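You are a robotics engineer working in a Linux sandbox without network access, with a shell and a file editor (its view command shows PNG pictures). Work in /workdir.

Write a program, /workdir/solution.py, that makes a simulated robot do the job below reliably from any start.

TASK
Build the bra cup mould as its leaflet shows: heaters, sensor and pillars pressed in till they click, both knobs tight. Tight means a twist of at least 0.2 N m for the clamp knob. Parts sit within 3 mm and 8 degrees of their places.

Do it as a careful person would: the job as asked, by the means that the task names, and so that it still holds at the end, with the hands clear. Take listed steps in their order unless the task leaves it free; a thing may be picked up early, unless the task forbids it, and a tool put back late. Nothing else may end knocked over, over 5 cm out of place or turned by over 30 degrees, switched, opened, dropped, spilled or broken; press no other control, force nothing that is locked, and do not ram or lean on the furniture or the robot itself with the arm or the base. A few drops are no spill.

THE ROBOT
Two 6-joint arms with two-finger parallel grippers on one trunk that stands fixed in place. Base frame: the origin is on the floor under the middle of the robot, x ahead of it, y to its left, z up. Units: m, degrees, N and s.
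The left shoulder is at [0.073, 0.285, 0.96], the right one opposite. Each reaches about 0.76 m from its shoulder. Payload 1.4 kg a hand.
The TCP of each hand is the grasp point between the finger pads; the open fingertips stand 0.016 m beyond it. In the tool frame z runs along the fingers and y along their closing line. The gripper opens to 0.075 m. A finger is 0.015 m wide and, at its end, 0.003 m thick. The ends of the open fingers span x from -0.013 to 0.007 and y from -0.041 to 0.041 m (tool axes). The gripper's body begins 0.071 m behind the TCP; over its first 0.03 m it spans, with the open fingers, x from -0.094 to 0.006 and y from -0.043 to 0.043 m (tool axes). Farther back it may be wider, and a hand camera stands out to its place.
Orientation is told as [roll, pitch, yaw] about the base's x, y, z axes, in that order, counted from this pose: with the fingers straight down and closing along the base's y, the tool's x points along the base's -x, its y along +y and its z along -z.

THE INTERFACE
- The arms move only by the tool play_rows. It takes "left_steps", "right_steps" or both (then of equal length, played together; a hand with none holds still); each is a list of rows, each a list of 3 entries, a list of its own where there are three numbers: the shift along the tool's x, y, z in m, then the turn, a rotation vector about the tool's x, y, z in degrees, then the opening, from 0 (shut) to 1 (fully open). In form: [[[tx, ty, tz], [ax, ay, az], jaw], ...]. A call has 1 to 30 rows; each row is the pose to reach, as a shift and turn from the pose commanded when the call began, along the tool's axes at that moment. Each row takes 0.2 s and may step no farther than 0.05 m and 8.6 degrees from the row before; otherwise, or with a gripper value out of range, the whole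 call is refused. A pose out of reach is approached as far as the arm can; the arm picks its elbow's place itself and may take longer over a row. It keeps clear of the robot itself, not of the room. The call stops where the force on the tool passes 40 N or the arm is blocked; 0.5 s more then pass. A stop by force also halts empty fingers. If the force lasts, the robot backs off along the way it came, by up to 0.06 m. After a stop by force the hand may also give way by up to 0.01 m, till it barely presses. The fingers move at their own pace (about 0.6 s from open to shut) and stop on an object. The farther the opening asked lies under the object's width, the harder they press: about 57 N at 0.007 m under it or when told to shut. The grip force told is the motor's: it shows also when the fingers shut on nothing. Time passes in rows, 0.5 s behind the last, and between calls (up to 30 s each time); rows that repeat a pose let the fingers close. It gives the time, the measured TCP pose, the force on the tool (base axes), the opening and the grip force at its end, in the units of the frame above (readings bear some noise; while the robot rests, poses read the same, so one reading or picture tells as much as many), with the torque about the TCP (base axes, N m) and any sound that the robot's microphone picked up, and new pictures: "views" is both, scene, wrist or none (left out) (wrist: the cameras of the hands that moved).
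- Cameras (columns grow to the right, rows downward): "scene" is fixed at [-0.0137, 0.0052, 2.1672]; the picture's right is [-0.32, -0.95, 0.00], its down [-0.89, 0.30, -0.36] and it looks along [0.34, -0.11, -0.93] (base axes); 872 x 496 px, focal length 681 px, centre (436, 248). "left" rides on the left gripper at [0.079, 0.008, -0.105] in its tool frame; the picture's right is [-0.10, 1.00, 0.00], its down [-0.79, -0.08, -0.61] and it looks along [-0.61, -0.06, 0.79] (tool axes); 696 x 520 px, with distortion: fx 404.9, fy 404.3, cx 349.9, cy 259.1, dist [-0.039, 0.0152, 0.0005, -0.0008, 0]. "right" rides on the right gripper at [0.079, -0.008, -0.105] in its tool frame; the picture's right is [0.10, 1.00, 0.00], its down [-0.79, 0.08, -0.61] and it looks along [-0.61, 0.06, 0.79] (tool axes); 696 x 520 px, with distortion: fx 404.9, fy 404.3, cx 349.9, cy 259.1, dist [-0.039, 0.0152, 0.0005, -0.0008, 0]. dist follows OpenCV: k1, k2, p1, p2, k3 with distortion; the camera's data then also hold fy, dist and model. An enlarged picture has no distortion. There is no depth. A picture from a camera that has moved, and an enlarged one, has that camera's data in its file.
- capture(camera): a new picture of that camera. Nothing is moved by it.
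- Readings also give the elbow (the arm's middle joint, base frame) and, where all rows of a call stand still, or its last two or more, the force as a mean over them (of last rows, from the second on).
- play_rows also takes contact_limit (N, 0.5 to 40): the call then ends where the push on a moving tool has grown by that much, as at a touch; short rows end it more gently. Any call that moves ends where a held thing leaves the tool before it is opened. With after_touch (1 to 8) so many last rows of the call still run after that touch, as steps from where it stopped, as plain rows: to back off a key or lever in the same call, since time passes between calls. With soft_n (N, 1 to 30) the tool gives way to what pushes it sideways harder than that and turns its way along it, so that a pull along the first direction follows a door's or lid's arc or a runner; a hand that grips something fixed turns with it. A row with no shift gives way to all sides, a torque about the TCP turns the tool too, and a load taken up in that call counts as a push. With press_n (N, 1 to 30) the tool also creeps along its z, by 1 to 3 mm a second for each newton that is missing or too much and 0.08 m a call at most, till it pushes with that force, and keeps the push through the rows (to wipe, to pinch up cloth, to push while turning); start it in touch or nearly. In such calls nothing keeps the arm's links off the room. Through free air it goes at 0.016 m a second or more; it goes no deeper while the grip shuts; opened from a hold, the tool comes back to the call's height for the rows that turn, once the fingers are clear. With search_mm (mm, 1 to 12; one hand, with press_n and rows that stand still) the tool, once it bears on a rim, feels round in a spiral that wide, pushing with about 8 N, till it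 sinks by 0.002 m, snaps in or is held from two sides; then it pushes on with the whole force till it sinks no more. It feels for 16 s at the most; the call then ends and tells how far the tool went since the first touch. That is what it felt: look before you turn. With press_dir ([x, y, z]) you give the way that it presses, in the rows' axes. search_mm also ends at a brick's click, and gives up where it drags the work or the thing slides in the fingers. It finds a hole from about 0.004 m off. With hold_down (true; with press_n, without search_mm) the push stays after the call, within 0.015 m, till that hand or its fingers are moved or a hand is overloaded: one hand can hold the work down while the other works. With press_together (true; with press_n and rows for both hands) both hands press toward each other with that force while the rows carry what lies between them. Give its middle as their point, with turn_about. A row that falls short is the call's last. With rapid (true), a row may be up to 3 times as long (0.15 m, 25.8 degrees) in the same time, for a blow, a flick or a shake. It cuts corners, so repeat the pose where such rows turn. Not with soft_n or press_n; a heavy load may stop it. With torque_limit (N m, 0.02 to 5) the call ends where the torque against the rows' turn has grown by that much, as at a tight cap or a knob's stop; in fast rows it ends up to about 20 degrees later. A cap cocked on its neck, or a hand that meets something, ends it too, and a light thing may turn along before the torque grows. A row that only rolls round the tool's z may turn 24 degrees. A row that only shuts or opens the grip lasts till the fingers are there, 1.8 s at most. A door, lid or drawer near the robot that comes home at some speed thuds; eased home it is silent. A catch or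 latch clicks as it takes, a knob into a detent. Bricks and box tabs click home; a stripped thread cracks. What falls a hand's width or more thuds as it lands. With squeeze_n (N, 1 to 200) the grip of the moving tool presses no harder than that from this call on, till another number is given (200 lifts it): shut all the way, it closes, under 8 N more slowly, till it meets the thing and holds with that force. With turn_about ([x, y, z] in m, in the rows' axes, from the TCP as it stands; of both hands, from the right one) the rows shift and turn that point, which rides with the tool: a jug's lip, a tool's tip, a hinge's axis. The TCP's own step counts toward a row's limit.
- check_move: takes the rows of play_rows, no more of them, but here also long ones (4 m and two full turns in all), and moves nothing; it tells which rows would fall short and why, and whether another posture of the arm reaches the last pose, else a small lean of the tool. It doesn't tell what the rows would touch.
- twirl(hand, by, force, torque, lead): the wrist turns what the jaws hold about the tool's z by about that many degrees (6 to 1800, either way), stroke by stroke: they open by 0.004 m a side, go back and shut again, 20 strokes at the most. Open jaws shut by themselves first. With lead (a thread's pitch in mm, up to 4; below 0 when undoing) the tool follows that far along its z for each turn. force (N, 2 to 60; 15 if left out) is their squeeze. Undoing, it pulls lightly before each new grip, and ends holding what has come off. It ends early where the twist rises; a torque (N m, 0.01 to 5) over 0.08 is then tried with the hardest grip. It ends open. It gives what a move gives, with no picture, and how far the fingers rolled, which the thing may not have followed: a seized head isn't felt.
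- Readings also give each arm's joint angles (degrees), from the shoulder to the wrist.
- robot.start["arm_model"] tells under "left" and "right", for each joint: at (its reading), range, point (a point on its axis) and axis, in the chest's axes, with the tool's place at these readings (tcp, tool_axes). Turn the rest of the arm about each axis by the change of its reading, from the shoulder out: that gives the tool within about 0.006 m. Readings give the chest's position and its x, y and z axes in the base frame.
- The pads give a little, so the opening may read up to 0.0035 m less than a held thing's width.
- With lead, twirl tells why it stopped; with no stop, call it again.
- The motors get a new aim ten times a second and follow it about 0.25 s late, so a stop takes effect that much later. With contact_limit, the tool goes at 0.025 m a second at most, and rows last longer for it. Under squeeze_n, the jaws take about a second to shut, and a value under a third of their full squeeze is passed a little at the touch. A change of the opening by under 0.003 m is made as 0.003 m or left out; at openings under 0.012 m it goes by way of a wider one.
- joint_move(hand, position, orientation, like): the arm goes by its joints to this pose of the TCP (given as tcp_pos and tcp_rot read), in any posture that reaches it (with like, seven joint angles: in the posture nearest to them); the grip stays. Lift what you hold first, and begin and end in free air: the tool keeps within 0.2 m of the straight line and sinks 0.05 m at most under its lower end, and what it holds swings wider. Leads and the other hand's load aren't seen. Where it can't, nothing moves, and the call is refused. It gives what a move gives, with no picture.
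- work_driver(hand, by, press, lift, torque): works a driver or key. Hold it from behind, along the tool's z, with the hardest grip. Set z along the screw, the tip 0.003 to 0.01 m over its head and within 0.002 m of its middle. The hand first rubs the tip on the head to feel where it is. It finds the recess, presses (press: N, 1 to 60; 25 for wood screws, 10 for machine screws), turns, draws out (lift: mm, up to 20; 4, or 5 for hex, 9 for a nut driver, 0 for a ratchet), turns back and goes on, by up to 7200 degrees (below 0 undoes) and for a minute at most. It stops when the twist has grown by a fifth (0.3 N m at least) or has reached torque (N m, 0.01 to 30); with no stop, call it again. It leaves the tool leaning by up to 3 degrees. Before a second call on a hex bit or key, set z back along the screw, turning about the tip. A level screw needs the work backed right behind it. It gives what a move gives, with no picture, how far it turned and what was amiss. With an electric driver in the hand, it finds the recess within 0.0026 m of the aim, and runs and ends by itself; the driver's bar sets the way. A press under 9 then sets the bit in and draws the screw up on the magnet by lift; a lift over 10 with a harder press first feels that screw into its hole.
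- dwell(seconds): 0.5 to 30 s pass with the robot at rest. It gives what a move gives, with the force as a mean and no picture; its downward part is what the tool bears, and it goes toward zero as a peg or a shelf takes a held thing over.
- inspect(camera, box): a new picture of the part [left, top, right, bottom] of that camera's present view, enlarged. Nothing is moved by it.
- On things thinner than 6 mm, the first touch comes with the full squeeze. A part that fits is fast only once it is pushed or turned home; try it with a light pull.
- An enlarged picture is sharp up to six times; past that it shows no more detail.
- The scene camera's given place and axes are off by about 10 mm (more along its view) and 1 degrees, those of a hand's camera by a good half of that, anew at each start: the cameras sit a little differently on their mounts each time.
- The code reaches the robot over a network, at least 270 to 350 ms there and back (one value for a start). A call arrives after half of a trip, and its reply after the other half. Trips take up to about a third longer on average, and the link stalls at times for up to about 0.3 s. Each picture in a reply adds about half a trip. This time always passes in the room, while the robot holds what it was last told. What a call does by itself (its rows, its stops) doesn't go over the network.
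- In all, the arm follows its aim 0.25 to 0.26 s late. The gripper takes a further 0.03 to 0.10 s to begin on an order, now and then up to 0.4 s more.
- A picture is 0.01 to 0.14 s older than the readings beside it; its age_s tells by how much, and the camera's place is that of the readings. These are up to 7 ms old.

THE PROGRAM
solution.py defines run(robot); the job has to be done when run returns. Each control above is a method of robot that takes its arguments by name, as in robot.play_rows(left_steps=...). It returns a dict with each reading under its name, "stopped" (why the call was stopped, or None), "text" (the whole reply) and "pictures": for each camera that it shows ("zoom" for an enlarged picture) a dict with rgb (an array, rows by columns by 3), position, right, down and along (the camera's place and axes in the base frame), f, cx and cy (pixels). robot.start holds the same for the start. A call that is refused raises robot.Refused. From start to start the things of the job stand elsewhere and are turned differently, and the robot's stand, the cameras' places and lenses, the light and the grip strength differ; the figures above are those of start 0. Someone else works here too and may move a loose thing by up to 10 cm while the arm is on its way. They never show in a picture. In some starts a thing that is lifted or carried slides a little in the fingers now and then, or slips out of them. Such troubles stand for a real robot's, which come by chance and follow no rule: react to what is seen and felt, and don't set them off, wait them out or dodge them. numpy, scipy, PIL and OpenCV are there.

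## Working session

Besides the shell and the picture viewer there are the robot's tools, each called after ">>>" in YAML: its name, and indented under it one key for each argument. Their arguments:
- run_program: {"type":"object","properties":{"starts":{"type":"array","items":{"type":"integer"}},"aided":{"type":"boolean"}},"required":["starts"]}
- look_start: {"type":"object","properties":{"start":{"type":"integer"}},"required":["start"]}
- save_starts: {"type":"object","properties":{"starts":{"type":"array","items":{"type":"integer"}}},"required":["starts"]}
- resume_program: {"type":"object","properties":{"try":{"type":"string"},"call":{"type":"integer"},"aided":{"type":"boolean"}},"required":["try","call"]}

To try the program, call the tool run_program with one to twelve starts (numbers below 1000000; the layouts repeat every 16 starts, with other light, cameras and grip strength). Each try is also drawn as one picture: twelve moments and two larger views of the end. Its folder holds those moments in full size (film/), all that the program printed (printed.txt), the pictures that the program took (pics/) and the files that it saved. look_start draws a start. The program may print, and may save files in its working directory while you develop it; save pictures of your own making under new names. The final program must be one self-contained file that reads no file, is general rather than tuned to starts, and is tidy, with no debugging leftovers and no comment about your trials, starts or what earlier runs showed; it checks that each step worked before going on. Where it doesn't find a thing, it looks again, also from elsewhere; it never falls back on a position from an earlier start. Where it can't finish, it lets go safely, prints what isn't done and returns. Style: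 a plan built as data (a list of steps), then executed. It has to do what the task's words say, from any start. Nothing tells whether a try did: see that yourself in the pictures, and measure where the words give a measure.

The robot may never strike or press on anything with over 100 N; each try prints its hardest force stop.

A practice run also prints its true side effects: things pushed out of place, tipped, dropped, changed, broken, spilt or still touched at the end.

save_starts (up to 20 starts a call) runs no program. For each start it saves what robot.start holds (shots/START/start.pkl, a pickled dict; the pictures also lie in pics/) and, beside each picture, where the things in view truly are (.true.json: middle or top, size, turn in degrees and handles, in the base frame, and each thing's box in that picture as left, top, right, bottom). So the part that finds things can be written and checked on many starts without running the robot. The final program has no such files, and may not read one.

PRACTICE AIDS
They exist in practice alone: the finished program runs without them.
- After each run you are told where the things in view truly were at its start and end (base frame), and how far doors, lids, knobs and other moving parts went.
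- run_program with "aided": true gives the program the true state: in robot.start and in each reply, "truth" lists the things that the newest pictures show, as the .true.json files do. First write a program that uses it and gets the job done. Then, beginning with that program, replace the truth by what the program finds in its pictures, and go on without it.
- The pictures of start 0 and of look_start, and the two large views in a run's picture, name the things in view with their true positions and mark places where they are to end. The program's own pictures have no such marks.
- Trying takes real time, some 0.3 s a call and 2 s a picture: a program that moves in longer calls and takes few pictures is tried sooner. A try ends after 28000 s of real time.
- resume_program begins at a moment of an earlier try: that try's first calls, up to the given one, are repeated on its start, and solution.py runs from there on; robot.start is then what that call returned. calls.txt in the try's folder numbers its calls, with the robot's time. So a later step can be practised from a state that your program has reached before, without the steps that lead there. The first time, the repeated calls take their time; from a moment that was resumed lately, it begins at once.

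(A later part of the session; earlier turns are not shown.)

```bash
cd /workdir; cat dev/src/45_finding.py dev/src/50_motion.py
```

```text
# ------------------------------------------------------------------ finding things

SURE = 1.05  # the merit of a fit above which it hardly ever is a mistake


def overhead(picture, height, step):
    """Pixels of a grid on a level plane round the picture's middle, and which of them show."""
    middle = picture.on_level(picture.centre * [1, 0.7], height)
    middle = picture.eye + (middle - picture.eye) * min(1.0, 0.5 / np.linalg.norm(middle - picture.eye))
    radius = np.clip(1.1 * np.linalg.norm(middle - picture.eye), 0.15, 0.32)
    x, y = np.meshgrid(*[np.arange(v - radius, v + radius, step) for v in middle[:2]])
    points = np.stack([x, y, np.full(x.shape, height)], -1)
    pixels = picture.project(points)
    steep = picture.eye[2] - height > 0.3 * np.linalg.norm(points - picture.eye, axis=2)
    return points, pixels, picture.sees(pixels) & steep & (picture.sample(picture.clear, pixels) > 0)


def tint_map(tone, shown, tint, table_tone):
    """How much each pixel has of a tint: 1 is just enough."""
    red, green, blue = np.moveaxis(tone - table_tone, -1, 0)
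    if tint in ("white", "black"):
        light = (red + green + blue) / 3
        coarse = np.where(shown, light, np.median(light[shown]))[::3, ::3]
        around = cv2.medianBlur(np.clip(128 + 60 * coarse, 0, 255).astype(np.uint8), 15)
        contrast = light - (cv2.resize(around, light.shape[::-1]) - 128.0) / 60
        colourless = np.abs(red - blue) < 0.25
        return colourless * np.clip(contrast / (0.1 if tint == "white" else -0.4), -1, 2.5)
    return np.clip({"blue": (blue - red) / 0.35,
                    "yellow": (green - blue - np.abs(red - green)) / 0.35,
                    "red": (red - green - np.abs(green - blue)) / 0.2,
                    "steel": np.minimum(blue - red, 0.1) / 0.06,
                    "wood": np.minimum(red - green, green - blue) / 0.07}[tint], 0, 2.5)


def seeds(picture, kind, level, table_tone):
    """Points at which a thing of this kind may show: by its colour, or else all over."""
    step = max(kind.size / 12, 1.2 * MM)
    points, pixels, shown = overhead(picture, level + kind.rests[0][0] * MM, step)
    if not shown.any():
        return np.zeros((0, 3))
    if not kind.tint:
        every = int(0.06 / step)
        return points[::every, ::every][cv2.dilate(shown.astype(np.uint8), disc(every // 3))[::every, ::every] > 0]
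    amount = shown * tint_map(picture.sample(picture.tone, pixels), shown, kind.tint, table_tone)
    amount = cv2.GaussianBlur(amount.astype(np.float32), (0, 0), 0.3 * kind.size / step)
    if kind is DIE:
        return points[::7, ::7][amount[::7, ::7] > 0.6]
    peaks = (amount > 0.7) & (amount >= cv2.dilate(amount, disc(int(0.9 * kind.size / step))))
    return points[peaks][np.argsort(-amount[peaks])]


def slack_of(kind, scale=1.0):
    """How far a thing's pose may be off from where it was thought to lie."""
    if kind is DIE:
        return freedom([4 * scale] * 3, [6 * scale] * 3)
    if kind.round:
        return freedom([3 * scale, 3 * scale, 1.0], [0.5, 0.5, 6 * scale])
    return freedom([4 * scale, 4 * scale, 1.5], [1.5 if kind is FRAME else 0.3] * 2 + [2 * scale])


def nearest_rest(kind, T):
    return min(kind.rests, key=lambda rest: abs(np.cos(rest[1] * DEG) - T[2, 2]))


def rested(kind, T):
    """The pose nearest to T in which a small part lies or stands flat on the table or on the mould."""
    height, tilt, spot = nearest_rest(kind, T)
    x, y, z = (T @ shift(z=spot * MM))[:3, 3]
    level = min((TABLE, PLATE_TOP, FRAME_TOP), key=lambda level: abs(z - height * MM - level))
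    return shift(x, y, level) @ rot("z", np.arctan2(T[1, 2], T[0, 2])) @ rest_pose(height, tilt, spot)


def refit(pictures, kind, start, others, scale=1.0, tries=4):
    """The best of a few fits of a thing that lies near a pose."""
    twists, chance = slack_of(kind, scale), np.random.default_rng(0)
    best = fit_outline(pictures, kind.shape, start, twists, 5 * MM * scale, others)
    for _ in range(tries - 1):
        nudged = moved(best.pose, twists @ chance.normal(size=6) * [1, 1, kind is DIE, kind is DIE, kind is DIE, 1])
        best = max(best, fit_outline(pictures, kind.shape, nudged, twists, 3 * MM, others), key=lambda fit: fit.support)
    return best


def sightings(picture, kind, level, points, others):
    """Fits of things of a kind that rest on a level near some points, the best first."""
    spread, step = kind.spread
    offsets = np.stack(grid(*[np.arange(-spread, spread + 1e-6, step) * MM] * 2, [0.0]), 1)
    guesses = []
    for pixel in picture.project(points):
        poses = []
        for height, tilt, spot in kind.rests:
            headings = np.arange(0, 360, 4 if not kind.round else 15 if tilt % 180 else 360) * DEG
            place = picture.on_level(pixel, level + height * MM)
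            poses += list(shift(*place[:2], level) @ rot("z", headings) @ rest_pose(height, tilt, spot))
        guesses += search_outline([picture], kind.shape, poses, offsets, 0.7 * step * MM, 3)
    guesses.sort(key=lambda guess: -guess[0])
    fits = [fit_outline([picture], kind.shape, T, slack_of(kind), 1.2 * step * MM, others)
            for score, T in guesses[:3 * kind.count + 6] if score > 0.15]
    return sorted(fits, key=lambda fit: -fit.merit)


@dataclass(eq=False)
class Thing:
    """A thing on the bench, with the merit of its sighting; it is lost when it is no longer there.

    It may sit in a host; it is placed in its seat of the mould, and then done.
    """
    kind: Kind
    pose: np.ndarray
    merit: float = 0.0
    host: "Thing" = None
    placed: bool = False
    done: bool = False
    lost: bool = False

    @property
    def solids(self):
        return self.kind.shape.solids.at(self.pose)

    @property
    def middle(self):
        return (self.pose @ shift(z=self.kind.middle))[:3, 3]


@dataclass(eq=False)
class Place:
    """Where a thing may be put, on the table or so deep into a host, and what that costs."""
    local: np.ndarray
    depth: float = 0.0
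    host: Thing = None
    cost: float = 0.0

    @property
    def pose(self):
        return self.host.pose @ self.local if self.host else self.local

    def spun(self, spin):
        return replace(self, local=self.local @ spin)

    def tool(self, grasp, height=0.0):
        return raised(self.pose @ grasp.pose, height)
# ------------------------------------------------------------------ moving clear of things

# A finger in slices along the tool's z: from, to, back edge, front edge and thickness, in mm.
FINGER_SLICES = np.array([(16, 11, -4, 7, 3.5), (11, 4, -8, 7, 5), (4, -6, -13, 8, 8), (-6, -18, -20, 9, 11),
                          (-18, -30, -29, 10, 15), (-30, -42, -42, 12, 19), (-42, -51, -64, 13, 22),
                          (-51, -66, -93, 15, 26)])
FOLDED = np.array([0, -22, 98, 82, 0, 0]) * DEG
FOLDED_ARM = box((-0.16, 0.31), (-0.075, 0.075), (0.09, 0.43))


def hand_solids(opening):
    """Fingers and gripper body in the tool frame."""
    solids = box((-0.094, 0.018), (-0.05, 0.05), (-0.1, -0.066))
    for high, low, back, front, thick in FINGER_SLICES * MM:
        for sense in (-1, 1):
            solids += box((back, front), sorted([sense * opening / 2, sense * (opening / 2 + thick)]), (low, high))
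    return solids


def skin(solids, spacing=9 * MM):
    """Points that cover the surface of some solids."""
    points = []
    for T, half, is_round in zip(solids.poses, solids.halves, solids.rounds):
        local = np.stack(grid(*[np.linspace(-1, 1, int(2 * h / spacing) + 2) for h in half]), 1)
        local = local[np.abs(local).max(1) > 0.999]
        if is_round:
            local[:, :2] = unit(local[:, :2]) * np.abs(local[:, :2]).max(1, keepdims=True)
        points.append(apply(T, local * half))
    return np.concatenate(points)


@lru_cache(maxsize=64)
def hand_balls(arm, opening):
    """Balls (x, y, z, radius) in the tool frame that cover the hand and its camera with a margin."""
    points = np.unique(np.round(skin(hand_solids(opening), 14 * MM) / (2 * MM)), axis=0, return_index=True)[1]
    points = skin(hand_solids(opening), 14 * MM)[points]
    camera = box((-0.01, 0.01), (-0.01, 0.01), (-0.024, 0)).at(arm.given_mount)
    rod = np.linspace(camera.poses[0, :3, 3], [-0.02, 0, -0.122], 9)[1:]
    motor = np.linspace([-HAND_OFFSET, 0, -0.11], [-HAND_OFFSET, 0, -HAND_LENGTH], 4)
    return np.vstack([np.c_[group, np.broadcast_to(radius, len(group))] for group, radius in (
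        (points, np.clip(-0.03 * points[:, 2], 0, 3 * MM)), (skin(camera, 0.02), 2.5 * MM), (rod, 0.012), (motor, 0.036))])


def laden_balls(arm, opening):
    """The hand's balls with those of the thing that it holds."""
    if not arm.held:
        return hand_balls(arm, opening)
    load = skin(arm.held.kind.shape.solids.at(inverse(arm.grasp.pose)), max(9 * MM, arm.held.kind.size / 6))
    return np.r_[hand_balls(arm, opening), np.c_[load, np.zeros(len(load))]]


def lowest(arm, q, balls):
    """The height of the lowest of the tool's balls, for each q."""
    tcp = arm.base @ forward(q)
    return np.min(tcp[..., 2, :3] @ balls[:, :3].T - balls[:, 3], -1) + tcp[..., 2, 3]


def clearance(arm, q, solids, balls):
    """The least gap between the arm with these balls on its tool and the solids, for each q."""
    _, elbow, pitch, yaw, tcp = (arm.base @ T for T in link_frames(q))
    links = np.stack([yaw[:, :3, 3]] + [pitch[:, :3, 3] * (1 - k) + elbow[:, :3, 3] * k for k in (0, 0.2, 0.4, 0.6)], 1)
    points = np.concatenate([apply(tcp, balls[:, :3]), links], 1)
    radii = np.r_[balls[:, 3], np.full(links.shape[1], 0.04)]
    gaps = np.empty(points.shape[:2])
    for group, far in ((radii < 0.01, 0.035), (radii >= 0.01, 0.07)):
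        gaps[:, group] = solids.distance(points[:, group], far) - radii[group]
    return gaps.min(1)


def joint_path(corners, stride=0.03):
    """Joint angles through some corners, in even steps that ease off at both ends."""
    weights = np.array([0.55, 0.55, 0.4, 0.3, 0.3, 0.25])
    lengths = np.r_[0, np.cumsum(np.linalg.norm(np.diff(corners, axis=0) * weights, axis=1) + 1e-9)]
    count = int(lengths[-1] / stride) + 2
    even = np.arange(1, count + 1) / count
    along = lengths[-1] * (even - np.sin(2 * np.pi * even) / (2 * np.pi) * min(1.0, 6 / count))
    return np.stack([np.interp(along, lengths, column) for column in np.transpose(corners)], 1)


def route(arm, start, goal, solids, balls, chance):
    """A joint path that keeps clear, by lifting at the shoulder, folding the arm or swerving on the way."""
    def detours(q):
        lifted = [q - [0, angle * DEG, 0, 0, 0, 0] for angle in (0, 5, 11, 20)]
        return lifted + [q + share * (FOLDED - q) * [0, 1, 1, 1, 1, 0] for share in (0.5, 1.0)]

    ends, ups, downs = np.array([start, goal]), detours(start), detours(goal)
    ways = [[ups[a], downs[b]] for a, b in sorted(itertools.product(range(6), repeat=2), key=sum)]
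    ways += [[ups[a], (ups[4] + downs[4]) / 2 + chance.normal(size=6) * 20 * DEG, downs[b] + chance.normal(size=6) * 2 * b * DEG]
             for a, b in chance.integers(6, size=(300, 2))]
    end_gaps, end_heights = clearance(arm, ends, solids, balls) - 2 * MM, lowest(arm, ends, balls) - 3 * MM
    best, best_gap = None, -0.01
    for count, way in enumerate(ways):
        if count > 100 and best is not None:
            break
        corners = np.array([start, *way, goal])
        path = joint_path(corners, 0.014)
        away = np.linalg.norm(forward(path)[:, None, :3, 3] - forward(ends)[:, :3, 3], axis=2)
        gap = (lowest(arm, path, balls) - np.minimum((end_heights + 0.5 * np.maximum(away - 0.02, 0)).min(1), TABLE + 0.07)).min()
        if gap > best_gap and arm.room(corners).min() >= min(0.0, arm.room(ends).min()):
            gap = min(gap, (clearance(arm, path, solids, balls) - np.minimum((end_gaps + 0.2 * away).min(1), 0.02)).min())
            if gap > best_gap:
                best, best_gap = joint_path(corners), gap
            if gap >= 0:
                break
    return best


def viewpoints(arm, targets, distances, slants, solids, chance):
    """Joint angles, drawn by chance, from which the camera sees a target a little above the fingertips."""
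    count = 6000
    heading, spin = chance.uniform(-np.pi, np.pi, (2, count))
    cameras = (shift(*chance.choice(targets, count).T) @ tool_axes(heading, chance.uniform(*slants, count) * DEG, spin)
               @ shift(z=-chance.uniform(*distances, count)) @ rot("x", -14 * DEG))
    q = arm.solve(cameras @ inverse(arm.mount))
    q = q[arm.room(q) > 6 * DEG][:150]
    return q[clearance(arm, q, solids, hand_balls(arm, FULL_OPENING)) > 0.025]
```

```bash
cd /workdir; cat dev/src/60_bench.py
```

```text
# ------------------------------------------------------------------ the bench


class Bench:
    """What is known of the work table, and how the arms move over it and look at it."""

    def __init__(self, robot):
        self.arms = [Arm(robot, side) for side in ("right", "left")]
        self.mould = self.table = None
        self.front = -0.2
        self.leaflet = Solids()
        self.unknown = box((0.22, 1.2), (-1.0, 0.7), (TABLE, 0.85))
        self.things = []
        self.spots = self.bare = self.rack_home = None
        self.table_tones = {arm.side: [] for arm in self.arms}
        self.last_pictures = {}
        self.chance = np.random.default_rng(0)

    def loose(self, kind):
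        return [thing for thing in self.things if thing.kind is kind and not thing.done]

    def fitted(self, kind):
        return sum(thing.kind is kind and thing.done for thing in self.things)

    @contextlib.contextmanager
    def supposing(self, without=(), more=()):
        """For a while, take it that some things are gone and others are there."""
        things = self.things
        self.things = [thing for thing in things if thing not in without] + list(more)
        try:
            yield
        finally:
            self.things = things

    def guests(self, host):
        return [thing for thing in self.things if thing.host is host]

    def solids(self, without=()):
        """Everything on the table."""
        return sum((thing.solids for thing in self.things if thing not in without and not self.holder(thing)), self.leaflet)

    def holder(self, thing):
        return next((arm for arm in self.arms if arm.held is thing), None)

    def other(self, arm):
        return self.arms[arm is self.arms[0]]

    def nearest_arm(self, point):
        """The arm to look at a point with: a near one, and rather the one that is at work."""
        return min(self.arms, key=lambda arm: np.linalg.norm(point - arm.base[:3, 3]) + 0.12 * self.folded(arm))

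    def folded(self, arm):
        return np.abs(arm.joints - FOLDED).max() < 8 * DEG

    def obstacles(self, arm, without=()):
        """All but the table top that this arm has to keep off."""
        edge = min(0.18, self.table[0, 3] + self.front - 0.05) if self.mould else 0.18
        platform = box((-0.2, edge), (-0.47, 0.47), (0.835, 0.9))
        solids = TRUNK + platform + FOLDED_ARM.at(self.other(arm).given_base) + self.unknown + self.solids(without)
        return solids + NEIGHBOURS.at(self.table) if self.mould else solids

    def on_table(self, points, margin=0.0):
        x, y, _ = apply(inverse(self.table), points).T
        return (x > self.front + margin) & (x < self.front + TABLE_DEPTH - margin) & (y > margin - 0.68) & (y < 0.51 - margin)

    def set_pose(self, thing, T):
        """Note a thing's pose; what sits in it goes along."""
        for guest in self.guests(thing):
            guest.pose = T @ inverse(thing.pose) @ guest.pose
        thing.pose = T

    def shape_of(self, host):
        shape = host.kind.shape
        for guest in self.guests(host):
            shape = shape.plus(guest.kind.shape, (inverse(host.pose) @ guest.pose)[:3, 3])
        return shape

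    # ---- moving

    def travel(self, arm, goals, opening=None):
        """Take an arm through free air to the first of some postures that it can get to."""
        self.fold(self.other(arm))
        self.steer(arm, goals, arm.opening if opening is None else opening)

    def fold(self, arm):
        if not self.folded(arm):
            self.steer(arm, [FOLDED], arm.opening)

    def steer(self, arm, goals, opening):
        balls = laden_balls(arm, max(arm.width, opening))
        for goal in goals[:6]:
            if arm.lost:
                arm.resync()
            path = route(arm, arm.joints, goal, self.obstacles(arm), balls, self.chance)
            if path is not None:
                arm.opening = opening
                try:
                    return arm.follow(path)
                except Trouble:
                    if arm.held:
                        raise
        raise Trouble(f"the {arm.side} arm finds no free way")

    def views_of(self, arm, point, nearest):
        """Postures from which the camera looks down at a point, from about as near as told."""
        for farther in (0.0, 0.05, 0.1, 0.2):
            q = viewpoints(arm, [point], (nearest, nearest + 0.04 + farther), (0, 45 + 100 * farther), self.obstacles(arm), self.chance)
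            if len(q) > 20:
                break
        return q

    def view(self, arm, point, nearest, whim=0.0, like=None):
        """A picture of a point from a steep place, in a posture like the present or a given one, but for a whim."""
        q = self.views_of(arm, point, nearest)
        like = (arm.joints if like is None else like) + whim * self.chance.normal(size=6)
        steep = -(arm.base @ forward(q) @ arm.mount)[:, 2, 2]
        self.travel(arm, q[np.argsort(np.linalg.norm(q - like, axis=1) - 2 * steep)], FULL_OPENING)
        return self.look(arm)

    def look(self, arm, box=None):
        picture = arm.look(box)
        picture.cover(hand_solids(arm.width).at(arm.tool))
        keep(picture, f"p{arm.robot.n}")  # dev
        return picture

    # ---- calibrating on the plate

    def see_plate(self, picture, slack):
        """The plate's pose as its holes show in this picture, or None."""
        holes = np.multiply(PLATE_HOLES, MM)
        T, matched = match_holes(picture, holes, PLATE_TOP, slack, self.mould.pose if self.mould else None)
        if len(matched) < 5:
            return None
        points = np.c_[holes[list(matched), :2], np.zeros(len(matched))]
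        pixels, twists = np.array(list(matched.values())), freedom([30] * 3, [5] * 3)
        amounts = least_squares(lambda a: np.r_[(picture.project(apply(moved(T, twists @ a), points)) - pixels).ravel(), a],
                                np.zeros(6), loss="soft_l1").x
        fit = fit_outline([picture], PLATE.shape, moved(T, twists @ amounts), freedom([5] * 3, [1.5] * 3), 3 * MM)
        return fit.pose if fit.support > 0.55 else None

    def find_plate(self, arm):
        for x, y in ((0.52, -0.07), (0.45, -0.2), (0.62, -0.1), (0.45, 0.05)) * 2:
            q = viewpoints(arm, [(x, y, PLATE_TOP)], (0.38, 0.44), (15, 45), self.obstacles(arm), self.chance)
            if len(q):
                self.travel(arm, q[np.abs(q - arm.joints).sum(1).argsort()])
                picture = self.look(arm)
                T = self.see_plate(picture, 0.2)
                if T is not None:
                    self.mould = Thing(PLATE, flat(T, PLATE_TOP), done=True)
                    self.things.append(self.mould)
                    arm.calibrate(self.mould.pose @ inverse(T) @ picture.place)
                    self.centre_on(arm)
                    return
        raise Trouble("the plate is not in sight")

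    def centre_on(self, arm):
        """Shift and turn the world frame so that this arm's base lies where the robot tells it."""
        change = flat(arm.given_base) @ inverse(flat(arm.base @ rot("z", arm.errors[6])))
        self.mould.pose = change @ self.mould.pose
        arm.views = [(joints, change @ place) for joints, place in arm.views]
        arm.calibrate(arm.views.pop()[1])
        self.table, self.leaflet = self.mould.pose, WIDE_LEAFLET.at(self.mould.pose)

    def calibrate(self, arm, count=9):
        """Look at the plate from postures that differ much and fit the arm's errors; give the pictures."""
        taken, pictures = [arm.joints], []
        for attempt in range(2 * count):
            q = self.views_of(arm, self.mould.middle, 0.36 - 0.035 * min(len(arm.views), 3))
            novelty = np.linalg.norm((q[:, None] - taken) * [2, 1, 1, 1, 1, 0.5], axis=2).min(1)
            steep = -(arm.base @ forward(q) @ arm.mount)[:, 2, 2]
            self.travel(arm, q[np.argsort(-novelty if arm.views else 0.3 * np.abs(q[:, 4]) - steep - attempt * novelty)])
            taken.append(arm.joints)
            picture = self.look(arm)
            T = self.see_plate(picture, 0.2 if len(arm.views) < 3 else 0.06)
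            log(arm.side, attempt, None if T is None else mm(difference(T, self.mould.pose)))  # dev
            if T is not None:
                arm.calibrate(self.mould.pose @ inverse(T) @ picture.place)
                pictures.append(picture)
                if arm is self.arms[0]:
                    self.centre_on(arm)
            if len(arm.views) >= count:
                break
        if len(pictures) < 5:
            raise Trouble(f"the {arm.side} camera does not make out the plate")
        self.last_pictures[arm.side] = pictures[-1]
        return [Picture(p.rgb, p.f, p.centre, place).cover(p.screen.at(place @ inverse(p.place)))
                for p, (_, place) in zip(pictures, arm.views[-len(pictures):])]

    def find_leaflet(self, pictures):
        """Place the leaflet, and by it the table's edges."""
        offsets = np.stack(grid(np.arange(-0.05, 0.051, 0.004), np.arange(-0.08, 0.081, 0.005), [0.0]), 1)
        plate = flat(self.mould.pose, TABLE)
        guesses = search_outline(pictures, LEAFLET, plate @ shift(0.148) @ rot("z", np.arange(-10, 11) * DEG), offsets, 3 * MM, 3)
        fit = max((fit_outline(pictures, LEAFLET, T, freedom([3, 3, 1], [0.1, 1, 0.7]), 4 * MM) for _, T in guesses),
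                  key=lambda fit: fit.support)
        log("leaflet", fit.support, fit.count, mm(difference(fit.pose, self.mould.pose)))  # dev
        if fit.support > 0.4:
            self.leaflet = LEAFLET.solids.at(flat(fit.pose, TABLE))
        self.front = (inverse(plate) @ fit.pose)[0, 3] - LEAFLET_SETBACK
        spots = np.stack(grid(np.arange(0.1, 1.1, 0.015), np.arange(-1.0, 0.7, 0.015), [TABLE]), 1)
        self.spots = spots[self.on_table(spots, -0.03) & (self.leaflet.distance(spots) > 0.005)]
        self.bare = np.zeros(len(self.spots))

    # ---- finding the parts

    def sight(self, picture, eye, axes):
        """How well a camera like this picture's would show each spot of the table from a place."""
        rays = self.spots + 0.015 * Z - eye
        length = np.linalg.norm(rays, axis=1)
        pixels = picture.project(picture.eye + rays @ axes @ picture.place[:3, :3].T)
        return (picture.sees(pixels) * picture.sample(picture.open_view, pixels[None])[0]
                * np.clip((-rays[:, 2] / length - 0.35) / 0.35, 0, 1) * np.clip((0.6 - length) / 0.17, 0, 1))

    def scan(self, need, least):
        """Pictures from the places that show most of the spots that need a look."""
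        need = need * (self.solids().distance(self.spots + 0.01 * Z) > 0)
        arm = min(self.arms, key=self.folded)
        for _ in range(24):
            options = []
            for hand in (arm, self.other(arm)) if need.max() > 0.3 else ():
                q = viewpoints(hand, self.spots[need > 0.3], (0.3, 0.45), (0, 48), self.obstacles(hand), self.chance)
                for joints, camera in zip(q, hand.base @ forward(q) @ hand.mount):
                    gain = np.minimum(need, self.sight(self.last_pictures[hand.side], camera[:3, 3], camera[:3, :3])).sum()
                    options.append((gain / (1 + 0.08 * np.abs(joints - hand.joints).sum() + 0.6 * (hand is not arm)), hand, joints))
            if not options or max(option[0] for option in options) < least:
                return
            options.sort(key=lambda option: -option[0])
            arm = options[0][1]
            self.travel(arm, [joints for _, hand, joints in options if hand is arm], FULL_OPENING)
            picture = self.look(arm)
            shown = self.sight(picture, picture.eye, picture.place[:3, :3])
            hidden = self.solids().hide(self.spots + 0.01 * Z, picture.eye)
            need = np.maximum(0, need - shown * np.where(hidden, 0.4, 1.0))
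            self.note_table(picture, arm, (shown > 0) & ~hidden)
            yield picture, arm

    def note_table(self, picture, arm, shown):
        """Learn the table's colour, and which of its spots are bare."""
        tones = picture.sample(picture.tone, picture.project(self.spots)[None])[0]
        self.table_tones[arm.side].extend(tones[shown & self.on_table(self.spots, 0.02) & (np.ptp(tones, axis=1) < 0.35)])
        hue = np.ptp(tones - np.median(self.table_tones[arm.side], 0), axis=1)
        self.bare += shown * np.where(hue < 0.12, 1.0, -1.0)

    def detect(self, picture, arm, kind, level=TABLE):
        """Note the things of a kind that a picture shows on a level."""
        others = self.solids(self.loose(kind) + (self.loose(DIE_RACK) if kind is DIE else self.loose(DIE) * (kind is DIE_RACK)))
        points = seeds(picture, kind, level, np.median(self.table_tones[arm.side], 0))
        points = points[self.on_table(points, -0.04) & (others.distance(points) > 2 * MM)]
        points = points[~others.hide(points, picture.eye)]
        if level > TABLE:
            points = points[others.distance(points * [1, 1, 0] + level * Z) < 2 * MM]
        for fit in sightings(picture, kind, level, points[:15] if kind.tint and kind is not DIE else points, others):
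            thing = Thing(kind, rested(kind, fit.pose) if kind.small else fit.pose, fit.merit)
            hull = np.r_[skin(thing.solids), [thing.middle]]
            twins = [twin for twin in self.loose(kind) if twin.solids.distance(hull).min() < -1.5 * MM
                     or np.linalg.norm(twin.middle - thing.middle) < 0.7 * kind.size]
            if (fit.support > 0.55 and fit.count > 20 and np.mean(others.distance(hull) < -3 * MM) < 0.02
                    and all(twin.merit < fit.merit and not twin.host for twin in twins)):
                self.things = [other for other in self.things if other not in twins] + [thing]

    def surroundings(self, thing):
        """What may hide a thing in a picture."""
        return self.solids([thing] + (self.loose(DIE_RACK) if thing.kind is DIE else []))

    def place_host(self, host, picture, others=None):
        """Correct the pose of the plate or a rack by a picture; tell whether it shows there."""
        fit = fit_outline([picture], self.shape_of(host), host.pose, freedom([3, 3, 1.5], [0.2, 0.2, 0.8]), 6 * MM,
                          self.solids([host] + self.guests(host)) + (others or Solids()))
        log("host", host.kind.name, round(fit.support, 2), fit.count, mm(difference(fit.pose, host.pose)))  # dev
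        if fit.support > 0.45:
            self.set_pose(host, fit.pose)
        return fit.support > 0.45

    def locate(self, host):
        """Find the plate or a rack anew after it has moved."""
        arm, shape = self.nearest_arm(host.middle), self.shape_of(host)
        others = self.solids([host] + self.guests(host))
        offsets = np.stack(grid(*[np.arange(-0.114, 0.115, 0.006)] * 2, [0.0]), 1)
        poses = flat(host.pose, TABLE + host.kind.rests[0][0] * MM) @ rot("z", np.arange(-42, 43, 3) * DEG)
        for attempt in range(4):
            picture = self.view(arm, host.middle, 0.3 + 0.02 * attempt, attempt)
            fits = [fit_outline([picture], shape, T, slack_of(host.kind), 7 * MM, others)
                    for _, T in search_outline([picture], shape, poses, offsets, 4 * MM, 5)]
            fit = max(fits, key=lambda fit: fit.merit)
            log("locate", host.kind.name, round(fit.support, 2), fit.count, mm(difference(fit.pose, host.pose)))  # dev
            if fit.support > 0.7 - 0.05 * attempt and fit.count > 80:
                host.lost = False
                return self.set_pose(host, fit.pose)
        raise Trouble(f"the {host.kind.name} is not in sight")

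    def recheck(self, thing, pictures):
        """Correct a thing's pose by close pictures; tell whether the last one shows it there."""
        kind, others, picture = thing.kind, self.surroundings(thing), pictures[-1]
        if thing.host:
            if not self.place_host(thing.host, picture) and len(pictures) == 1:
                thing.host.lost = True
                raise Trouble(f"the {thing.host.kind.name} is not where it was")
            fit = fit_outline(pictures[-1:], kind.shape, thing.pose, freedom([1.5, 1.5, 0.5], [0.5] * 3), 3 * MM, others)
        else:
            fit = refit(pictures, kind, thing.pose, others)
            level = min((TABLE, PLATE_TOP, FRAME_TOP), key=lambda level: abs(skin(thing.solids)[:, 2].min() - level)) if kind.small else TABLE
            for guess in sightings(picture, kind, level, thing.middle[None], others)[:3] if kind.round else ():
                rival = refit(pictures, kind, guess.pose, others, tries=1)
                if rival.merit > 1.15 * fit.merit:
                    fit = rival
        last = fit_outline([picture], kind.shape, fit.pose, 0.3 * slack_of(kind), 2 * MM, others)
        log("recheck", kind.name, round(fit.support, 2), round(last.support, 2), last.count, mm(difference(fit.pose, thing.pose)))  # dev
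        shows = last.support > (0.5 if len(pictures) == 1 else 0.33)
        if shows:
            thing.merit = max(thing.merit, 1.01 * SURE)
            thing.pose = rested(kind, fit.pose) if kind.small and not thing.host else fit.pose
        return shows

    def missing(self, kind):
        return kind.count - sum(thing.kind is kind and (thing.done or thing.merit > SURE) for thing in self.things)

    def survey(self):
        """Look over the whole table, and again while something is missing."""
        kinds = (RACK, FRAME, DIE, DIE_RACK, SPRING, KNOB, SENSOR, HEATER)
        for again in range(3):
            need = np.ones(len(self.spots))
            views = list(self.scan(need, 6 + 10 * again))
            for kind in kinds:
                for picture, arm in views if self.missing(kind) > 0 else ():
                    self.detect(picture, arm, kind)
                found = sorted(self.loose(kind), key=lambda thing: -thing.merit)
                self.things = [thing for thing in self.things if thing not in found[kind.count + kind.round:]]
                if found and not kind.round:
                    found[0].pose = refit([p for p, _ in views], kind, found[0].pose, self.solids(found)).pose
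                if kind is RACK and found and not self.guests(found[0]):
                    self.rack_home = found[0].pose
                    self.things += [Thing(PILLAR, place.pose, 2 * SURE, found[0]) for place in self.seats(found[0], PILLAR)]
            log("survey", len(views), [(t.kind.name, round(t.merit, 2), (t.middle / MM).round()) for t in self.things])  # dev
            if all(self.missing(kind) <= 0 for kind in kinds if kind is not DIE_RACK):
                break
        self.unknown = Solids()

    def search(self, kind, near):
        """Look for a thing that is not where it was: first round that place, then all over."""
        distance = np.linalg.norm(self.spots[:, :2] - near[:2], axis=1)
        for need, least in ((1.0 * (distance < 0.15), 2), (np.ones(len(distance)), 8), (1.0 * (distance < 0.25), 2)):
            for picture, arm in self.scan(need, least):
                for level in (TABLE, PLATE_TOP, FRAME_TOP)[:2 + self.fitted(FRAME)]:
                    self.detect(picture, arm, kind, level)
                    if self.missing(kind) <= 0:
                        return

    def seats(self, host, kind):
        """The host's seats for a kind that are still free."""
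        places, height, depth = SEATS[host.kind, kind]
        seats = [Place(shift(x * MM, y * MM, height * MM), depth * MM, host) for x, y in places]
        taken = [guest for guest in self.guests(host) if guest.kind is kind or host is not self.mould]
        return [seat for seat in seats if all(np.linalg.norm((guest.pose - seat.pose)[:2, 3]) > 0.01 for guest in taken)]
```

```bash
cd /workdir; cat dev/src/70_planning.py dev/src/82_room.py
```

```text
# ------------------------------------------------------------------ choosing grasps

BACK = shift(z=-0.055)
HOVER = 0.022
LEG_COST = 2.5
NO_ZONE = np.zeros((0, 4))


def zone_gaps(solids, zone):
    """How far each ball of a zone is from some solids."""
    return solids.distance(zone[:, :3]) - zone[:, 3]


def within_reach(bench, spots):
    """Which spots of the table lie near an arm, and not behind the plate or the rack."""
    walls = sum((rack.solids for rack in bench.loose(RACK)), bench.mould.solids)
    eyes = [np.r_[arm.base[:2, 3], TABLE + 0.01] for arm in bench.arms]
    return np.any([(np.linalg.norm(spots - eye, axis=1) < 0.58) & ~walls.hide(spots + 0.01 * Z, eye) for eye in eyes], 0)


def table_places(bench, thing, rest, keep_off):
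    """Bare spots of the table where a thing may rest in a certain way, the roomiest first."""
    kind, spots = thing.kind, bench.spots
    others, low = bench.solids([thing]), keep_off[keep_off[:, 2] - keep_off[:, 3] < TABLE + 0.06]
    flawed = (bench.bare <= 0) & (thing.solids.distance(spots) > 0.025)
    gaps = np.min([others.distance(spots + 0.012 * Z, 0.1), others.distance(spots + 0.05 * Z, 0.1),
                   cKDTree(low[:, :2]).query(spots[:, :2])[0] - 0.005,
                   cKDTree(spots[flawed & (bench.on_table(spots, 0.02) | kind.round)]).query(spots)[0] + 0.015], 0)
    middles = spots[bench.on_table(spots, 0.033) & ~flawed & within_reach(bench, spots) & (gaps > 0.02)]
    rolls = rest[1] == 90
    headings = np.arange(0, 360 if kind.round else 180, 30 if rolls else 360 if kind.round else 10) * DEG
    poses = shift(*middles.T)[:, None] @ rot("z", headings)
    hull = np.unique(np.round(apply(rest_pose(*rest), skin(kind.shape.solids, 0.03))[:, :2], 2), axis=0)
    room = gaps[cKDTree(spots).query(apply(poses, np.c_[hull, np.zeros(len(hull))]))[1]].min(2)
    room[room <= 0.012] = 0
    while room.size and room.max() > 0.012:
        best = np.minimum(room, 0.06).mean(1).argmax()
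        for T, gap in zip(poses[best], room[best]):
            may_roll_off = rolls and not bench.on_table(apply(T, np.outer([-0.1, 0.1], Y))).all()
            if gap > 0.012:
                yield Place(T @ rest_pose(*rest), cost=2 * np.exp(-gap / 0.02) + 1.5 * may_roll_off + 4 * (kind is PILLAR))
        room[np.linalg.norm(middles - middles[best], axis=1) < 0.1 - 0.3 * kind.size] = 0


def free_places(bench, thing, keep_off=NO_ZONE, hosts=()):
    """Places where a thing may be put down for a while: on the table, or in free holes."""
    kind = thing.kind
    rests = {kind.rests[0], nearest_rest(kind, thing.pose)} if kind.small else kind.rests[:1]
    places = [place for rest in rests for place in table_places(bench, thing, rest, keep_off)]
    for host in [*bench.loose(RACK), *bench.loose(DIE_RACK), *hosts]:
        if (host.kind, kind) in SEATS:
            places += [replace(seat, cost=0.8) for seat in bench.seats(host, kind)
                       if np.all(zone_gaps(kind.shape.solids.at(seat.pose), keep_off) > 5 * MM)]
    return places


def sunk_depth(thing):
    """How far a thing has to be lifted till it is free of what it may sit in."""
    return SEATS[thing.host.kind, thing.kind][2] * MM + 2 * MM if thing.host else 0.02 * (thing.kind is DIE)


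def stations(tools, depth):
    """The tool's poses at a place, drawn back from it, and lifted off it."""
    return np.array([tools, tools @ BACK, raised(tools, depth + HOVER)])


def reach_costs(arm, tools, depths):
    """What it costs an arm to work with its tool at these poses, whatever stands round them."""
    costs = np.full(tools.shape[:-2], np.inf)
    tilt = np.arccos(np.clip(-tools[..., 2, 2], -1, 1))
    corners = np.c_[arm.given_mount[:3, 3], (0, 0.008, 0.012), (0, -0.008, 0.012), (-0.093, 0.02, -0.051), (-0.093, -0.02, -0.051)]
    hopeful = ((tilt < 63 * DEG) & (tools[..., 2, 3] + np.min(tools[..., 2, :3] @ corners, -1) > TABLE)
               & (np.linalg.norm(tools[..., :2, 3] - arm.base[:2, 3], axis=-1) < 0.76))
    depths = np.broadcast_to(depths, costs.shape)[hopeful]
    room = arm.room(arm.solve(stations(tools[hopeful], depths))).min(0)
    flat_view = np.maximum(0, (tools[hopeful] @ arm.mount)[:, 2, 2] + 0.5)
    costs[hopeful] = np.where(room > 3 * DEG, np.exp(-room / (8 * DEG)) + np.where(depths > 0, 1.0, 0.3)
                              * ((tilt[hopeful] / (45 * DEG)) ** 2 + flat_view), np.inf)
    return costs


def room_costs(bench, arm, thing, grasp, tools, depth, margin=1.5 * MM):
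    """What it costs to work with the tool at these poses among all that stands there."""
    costs = reach_costs(arm, tools, depth)
    balls = hand_balls(arm, grasp.opening)
    costs[np.min(tools[:, 2, :3] @ balls[:, :3].T - balls[:, 3], 1) + tools[:, 2, 3] < TABLE - 2.7 * MM + margin] = np.inf
    hopeful = np.flatnonzero(np.isfinite(costs))
    if len(hopeful):
        tools = tools[hopeful]
        poses = np.r_[stations(tools, depth), [tools @ shift(z=-0.025), raised(tools, depth / 2 + 0.008)]]
        gaps = clearance(arm, arm.solve(poses.reshape(-1, 4, 4)), bench.obstacles(arm, [thing]), balls).reshape(len(poses), -1).min(0)
        costs[hopeful] += np.where(gaps > margin - 0.7 * MM, 2.5 * np.exp(-np.maximum(gaps, 0) / (3.5 * MM)), np.inf)
    return costs


def makeshift_grasps(bench, thing, count=5000):
    """A few grasps, drawn by chance, that just get hold of a small thing where it is awkward to reach."""
    kind, axis, lying = thing.kind, thing.pose[:3, 2], abs(thing.pose[2, 2]) < 0.5
    heading, tilt, roll = bench.chance.uniform([-180, 0, -32], [180, 60, 32], (count, 3)).T * DEG
    tools = tool_axes(heading, tilt, roll * lying)
    along, climbs = np.abs(tools[:, :3, 1] @ axis), np.abs(tools[:, 2, :3]).T
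    widths = 2 * kind.radius * np.sqrt(1 - along ** 2) + kind.length * along
    openings = np.round(widths + bench.chance.choice([9 * MM, 14 * MM], count), 3)
    spots = np.where(along > 0.8, kind.length / 2, kind.middle) if lying else kind.length / 2 + np.sign(axis[2]) * (kind.length / 2 - 5 * MM)
    points = thing.pose[:3, 3] + np.outer(spots * np.ones(count), axis)
    bites = np.minimum((points[:, 2] - TABLE - 6 * MM * climbs[0] - (openings / 2 + 3 * MM) * climbs[1] + 2 * MM * climbs[1]) / climbs[2], 6 * MM)
    tools = shift(*points.T) @ tools @ shift(-1 * MM, 0, bites - 16 * MM)
    fees = 1 + 3 * climbs[1] + 2 * along * np.sqrt(1 - along ** 2) - 100 * bites
    grasps = []
    for arm in bench.arms:
        costs = np.where((bites > 0) & (openings < FULL_OPENING), fees + reach_costs(arm, tools, 0.0), np.inf)
        hopeful = np.flatnonzero(np.isfinite(costs))
        for k in hopeful[np.argsort(costs[hopeful] + bench.chance.uniform(0, 1, len(hopeful)))][:200]:
            grasp = Grasp(inverse(thing.pose) @ tools[k], widths[k], openings[k], fees[k] + 1, firm=False)
            if len(grasps) < 12 and np.isfinite(room_costs(bench, arm, thing, grasp, tools[k, None], 0.0)[0]):
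                grasps.append(grasp)
    return grasps


@dataclass
class Leg:
    """The first carry on a thing's way to one of some goals.

    stands tell the whole way: for each taking and each putting the arm, the grasp and the place.
    """
    thing: Thing
    goals: list
    stands: list
    spin: np.ndarray
    cost: float

    def __post_init__(self):
        self.arm, self.grasp, self.place = self.stands[1]
        self.last = len(self.stands) == 2

    def zones(self):
        """For each stand, balls that fill the room which the hand and the thing need there."""
        for number, (arm, grasp, place) in enumerate(self.stands):
            balls = hand_balls(arm, grasp.opening)
            load = skin(self.thing.kind.shape.solids.at(place.pose)) if number else np.zeros((0, 3))
            yield np.vstack([np.c_[apply(T, balls[:, :3]), balls[:, 3]] for T in stations(place.tool(grasp), place.depth)]
                            + [np.c_[load, np.zeros(len(load))]])


def plan_leg(bench, thing, goals, stops=(), makeshifts=()):
    """The first leg of the cheapest way that takes a thing to one of the goals, perhaps by way of stops."""
    kind, grasps = thing.kind, [*thing.kind.grasps, *makeshifts]
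    places = [Place(thing.pose, sunk_depth(thing)), *goals, *stops]
    poses, depths, fees = (np.array([getattr(place, name) for place in places]) for name in ("pose", "depth", "cost"))
    tools = poses[:, None, None] @ (kind.spins @ np.array([grasp.pose for grasp in grasps])[:, None])
    ways = list(itertools.product(bench.arms, grasps))
    costs = np.concatenate([reach_costs(arm, tools, depths[:, None, None]) for arm in bench.arms], 1)
    costs[np.ix_((np.abs(poses[:, 2, 2] - poses[0, 2, 2]) > 0.5) | (depths > 0), [not grasp.firm for _, grasp in ways])] = np.inf
    way_fees = LEG_COST + np.array([grasp.cost for _, grasp in ways])
    is_goal = np.array([False] + [True] * len(goals) + [False] * len(stops))
    checked = set()
    for _ in range(600):
        best, ahead = costs.min(2), np.where(is_goal, 0.0, np.inf)
        for _ in range(4):
            arrival = best + (ahead + fees)[:, None]
            departure = best + arrival[1:].min(0) + way_fees
            ahead = np.where(is_goal, 0.0, departure.min(1))
        if not np.isfinite(ahead[0]):
            return None
        chain, at = [], 0
        while not is_goal[at] and len(chain) < 8:
            way = departure[at].argmin()
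            chain += [(at, way), (at := 1 + arrival[1:, way].argmin(), way)]
        if checked.issuperset(chain):
            log("plan", kind.name, round(ahead[0], 1), len(checked), " ".join(f"{at}{ways[w][0].side[0]}{w % len(grasps)}:{best[at, w]:.1f}" for at, w in chain))  # dev
            spins = [kind.spins[costs[link].argmin()] for link in chain]
            stands = [(*ways[way], places[at].spun(spin)) for (at, way), spin in zip(chain, spins)]
            return Leg(thing, goals, stands, spins[0], ahead[0])
        for at, way in set(chain) - checked:
            costs[at, way] = room_costs(bench, ways[way][0], thing, ways[way][1], tools[at, way % len(grasps)], depths[at])
            checked.add((at, way))
    return None


def cheapest(legs):
    return min(filter(None, legs), key=lambda leg: leg.cost, default=None)


def plan_carry(bench, things, goals):
    """The first leg that takes one of the things toward a goal: straight there, unless that is awkward."""
    leg = cheapest(plan_leg(bench, thing, goals) for thing in things if goals)
    if goals and (leg is None or leg.cost > 2 * LEG_COST + 1.5):
        hosts = [bench.mould] if goals[0].host is bench.mould and things[0].kind in SNAPS else []
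        stops = {thing: free_places(bench, thing, hosts=hosts) for thing in things}
        leg = cheapest(plan_leg(bench, thing, goals, stops[thing]) for thing in things)
        if leg is None:
            leg = cheapest(plan_leg(bench, thing, goals, stops[thing], makeshift_grasps(bench, thing))
                           for thing in things if thing.kind.small and not thing.host)
    return leg
# ------------------------------------------------------------------ making room


def move(bench, things, choices, keep_off=NO_ZONE, depth=0):
    """Take one of the things to a goal, by way of stops and making room where needed; give that thing.

    choices gives lists of goals, the best list first.
    """
    for _ in range(12):
        leg = next(filter(None, (plan_carry(bench, things, goals) for goals in choices())), None)
        if leg is None and depth < 3:
            leg = make_room(bench, things, choices, keep_off, depth)
        elif leg is None:
            break
        if leg:
            things = [leg.thing]
            if carry(bench, leg):
                return leg.thing
    raise Trouble(f"the {things[0].kind.name} does not get to its place")


def move_aside(bench, thing, keep_off=NO_ZONE, depth=0):
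    move(bench, [thing], lambda: [free_places(bench, thing, keep_off)], keep_off, depth)


def make_room(bench, things, choices, keep_off, depth):
    """Shift one thing that bars the way, a small one rather than a large one; where none does, give the leg."""
    parts = [thing for thing in bench.things if thing.kind in PARTS and not (thing.placed or thing.done)]
    small, racks = [part for part in parts if part.kind.small], bench.loose(RACK)
    for movable in (small, small + racks, parts + racks):
        legs = []
        for thing in things:
            with bench.supposing([other for other in movable if other not in (thing, thing.host)]):
                legs.append(plan_carry(bench, [thing], choices()[-1]))
        leg = cheapest(legs)
        if leg:
            break
    else:
        raise Trouble(f"no grasp takes a {things[0].kind.name} to its place")
    zones, others = list(leg.zones()), [other for other in movable if other not in (leg.thing, leg.thing.host)]
    keep_off = np.vstack([keep_off, *zones])
    for zone in zones:
        gaps = {other: zone_gaps(other.solids, zone).min() for other in others}
        log("room", leg.thing.kind.name, {o.kind.name + str(k): round(g / MM) for k, (o, g) in enumerate(gaps.items()) if g < 6 * MM})  # dev
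        if any(gaps.get(rack, 1.0) < 2 * MM for rack in racks):
            return shift_rack(bench, racks[0], zone, keep_off, depth)
        if min(gaps.values(), default=1.0) < 2 * MM:
            return move_aside(bench, min(gaps, key=gaps.get), keep_off, depth + 1)
    return leg


def dragged(T, point, way):
    """The pose in which the rack ends when a point of it is led along a way."""
    for step in [way / 8] * 8:
        lever = (point - T[:3, 3]) * [1, 1, 0]
        T = shift(*point + step) @ rot("z", np.cross(lever, step)[2] / (0.07 ** 2 + lever @ lever)) @ shift(*-point) @ T
        point = point + step
    return T


def shift_rack(bench, rack, zone, keep_off, depth):
    """Drag the rack out of a zone by one of its pillars, so little that it stays at its place."""
    small = [thing for thing in bench.things if thing.kind.small and not thing.host]
    fixed, hull = bench.solids([rack, *bench.guests(rack), *small]), skin(RACK.shape.solids, 0.012)
    least = min(fixed.distance(apply(rack.pose, hull)).min(), 4 * MM)
    options = []
    for pillar in bench.guests(rack):
        for heading, length in itertools.product(np.arange(0, 360, 30) * DEG, (0.02, 0.032, 0.045, 0.06, 0.075)):
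            way = length * np.array([np.cos(heading), np.sin(heading), 0])
            T = dragged(rack.pose, pillar.middle, way)
            off, sweep = difference(T, bench.rack_home), apply(between(rack.pose, T, 3), hull).reshape(-1, 3)
            if (pillar.kind is PILLAR and np.linalg.norm(off[:2]) < 0.038 and abs(off[5]) < 20 * DEG
                    and fixed.distance(sweep).min() >= least):
                gap = min(zone_gaps(RACK.shape.solids.at(T), zone).min(), 0.015)
                swept = [thing for thing in small if thing.solids.distance(sweep).min()
                         < min(6 * MM, thing.solids.distance(apply(rack.pose, hull)).min() - MM)]
                options.append((gap - 0.003 * len(swept) - 0.05 * length, gap, pillar, way, swept, sweep))
    for _, gap, pillar, way, swept, sweep in sorted(options, key=lambda option: -option[0])[:12]:
        with bench.supposing(set(bench.guests(rack)) - {pillar}):
            arrives = plan_leg(bench, pillar, [Place(raised(shift(*way) @ pillar.pose, 0.0))])
        leg = arrives and plan_leg(bench, pillar, [Place(pillar.pose)])
        if leg and gap > zone_gaps(rack.solids, zone).min() + MM:
            log("drag", (way / MM).round(), "gap", round(gap / MM, 1), "swept", len(swept))  # dev
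            for thing in swept:
                move_aside(bench, thing, np.r_[keep_off, np.c_[sweep, np.zeros(len(sweep))]], depth + 1)
            return drag(bench, leg, way)
    raise Trouble("the rack can not be shifted out of the way")


def drag(bench, leg, way):
    """Lead a pillar along a way while it stands in the rack, and look where the rack has got to."""
    leg = approach(bench, leg)
    arm, rack, start = leg.arm, leg.thing.host, leg.thing.middle
    seize(leg)
    rack.lost, tool = True, arm.tool
    try:
        poses = between(tool, shift(*way) @ tool, int(np.linalg.norm(way) / 0.004))
        arm.push(poses, np.outer(np.ones(len(poses)), 3 * unit(way)))
    finally:
        bench.set_pose(rack, dragged(rack.pose, start, (arm.tool - tool)[:3, 3] * [1, 1, 0]))
        release(bench, arm, Place(inverse(rack.pose) @ leg.thing.pose, host=rack))
    bench.locate(rack)


def fetch_strays(bench):
    """Fetch the parts that no hand would get at any more once their turn has come."""
    built = []
    for kind in PARTS:
        built += [Thing(kind, seat.pose) for seat in bench.seats(bench.mould, kind)]
        for thing in bench.loose(kind) if kind.small else ():
            with bench.supposing([other for other in bench.things if other.kind.small and other is not thing and not other.done], built):
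                easy = (thing.host or any(np.isfinite(room_costs(bench, arm, thing, grasp, thing.pose @ kind.spins @ grasp.pose, 0.0, 5 * MM).min())
                                          for arm in bench.arms for grasp in kind.grasps) or len(makeshift_grasps(bench, thing)) > 10)
            if not easy and thing.merit > SURE:
                log("stray", kind.name, (thing.middle / MM).round())  # dev
                move_aside(bench, thing)
```

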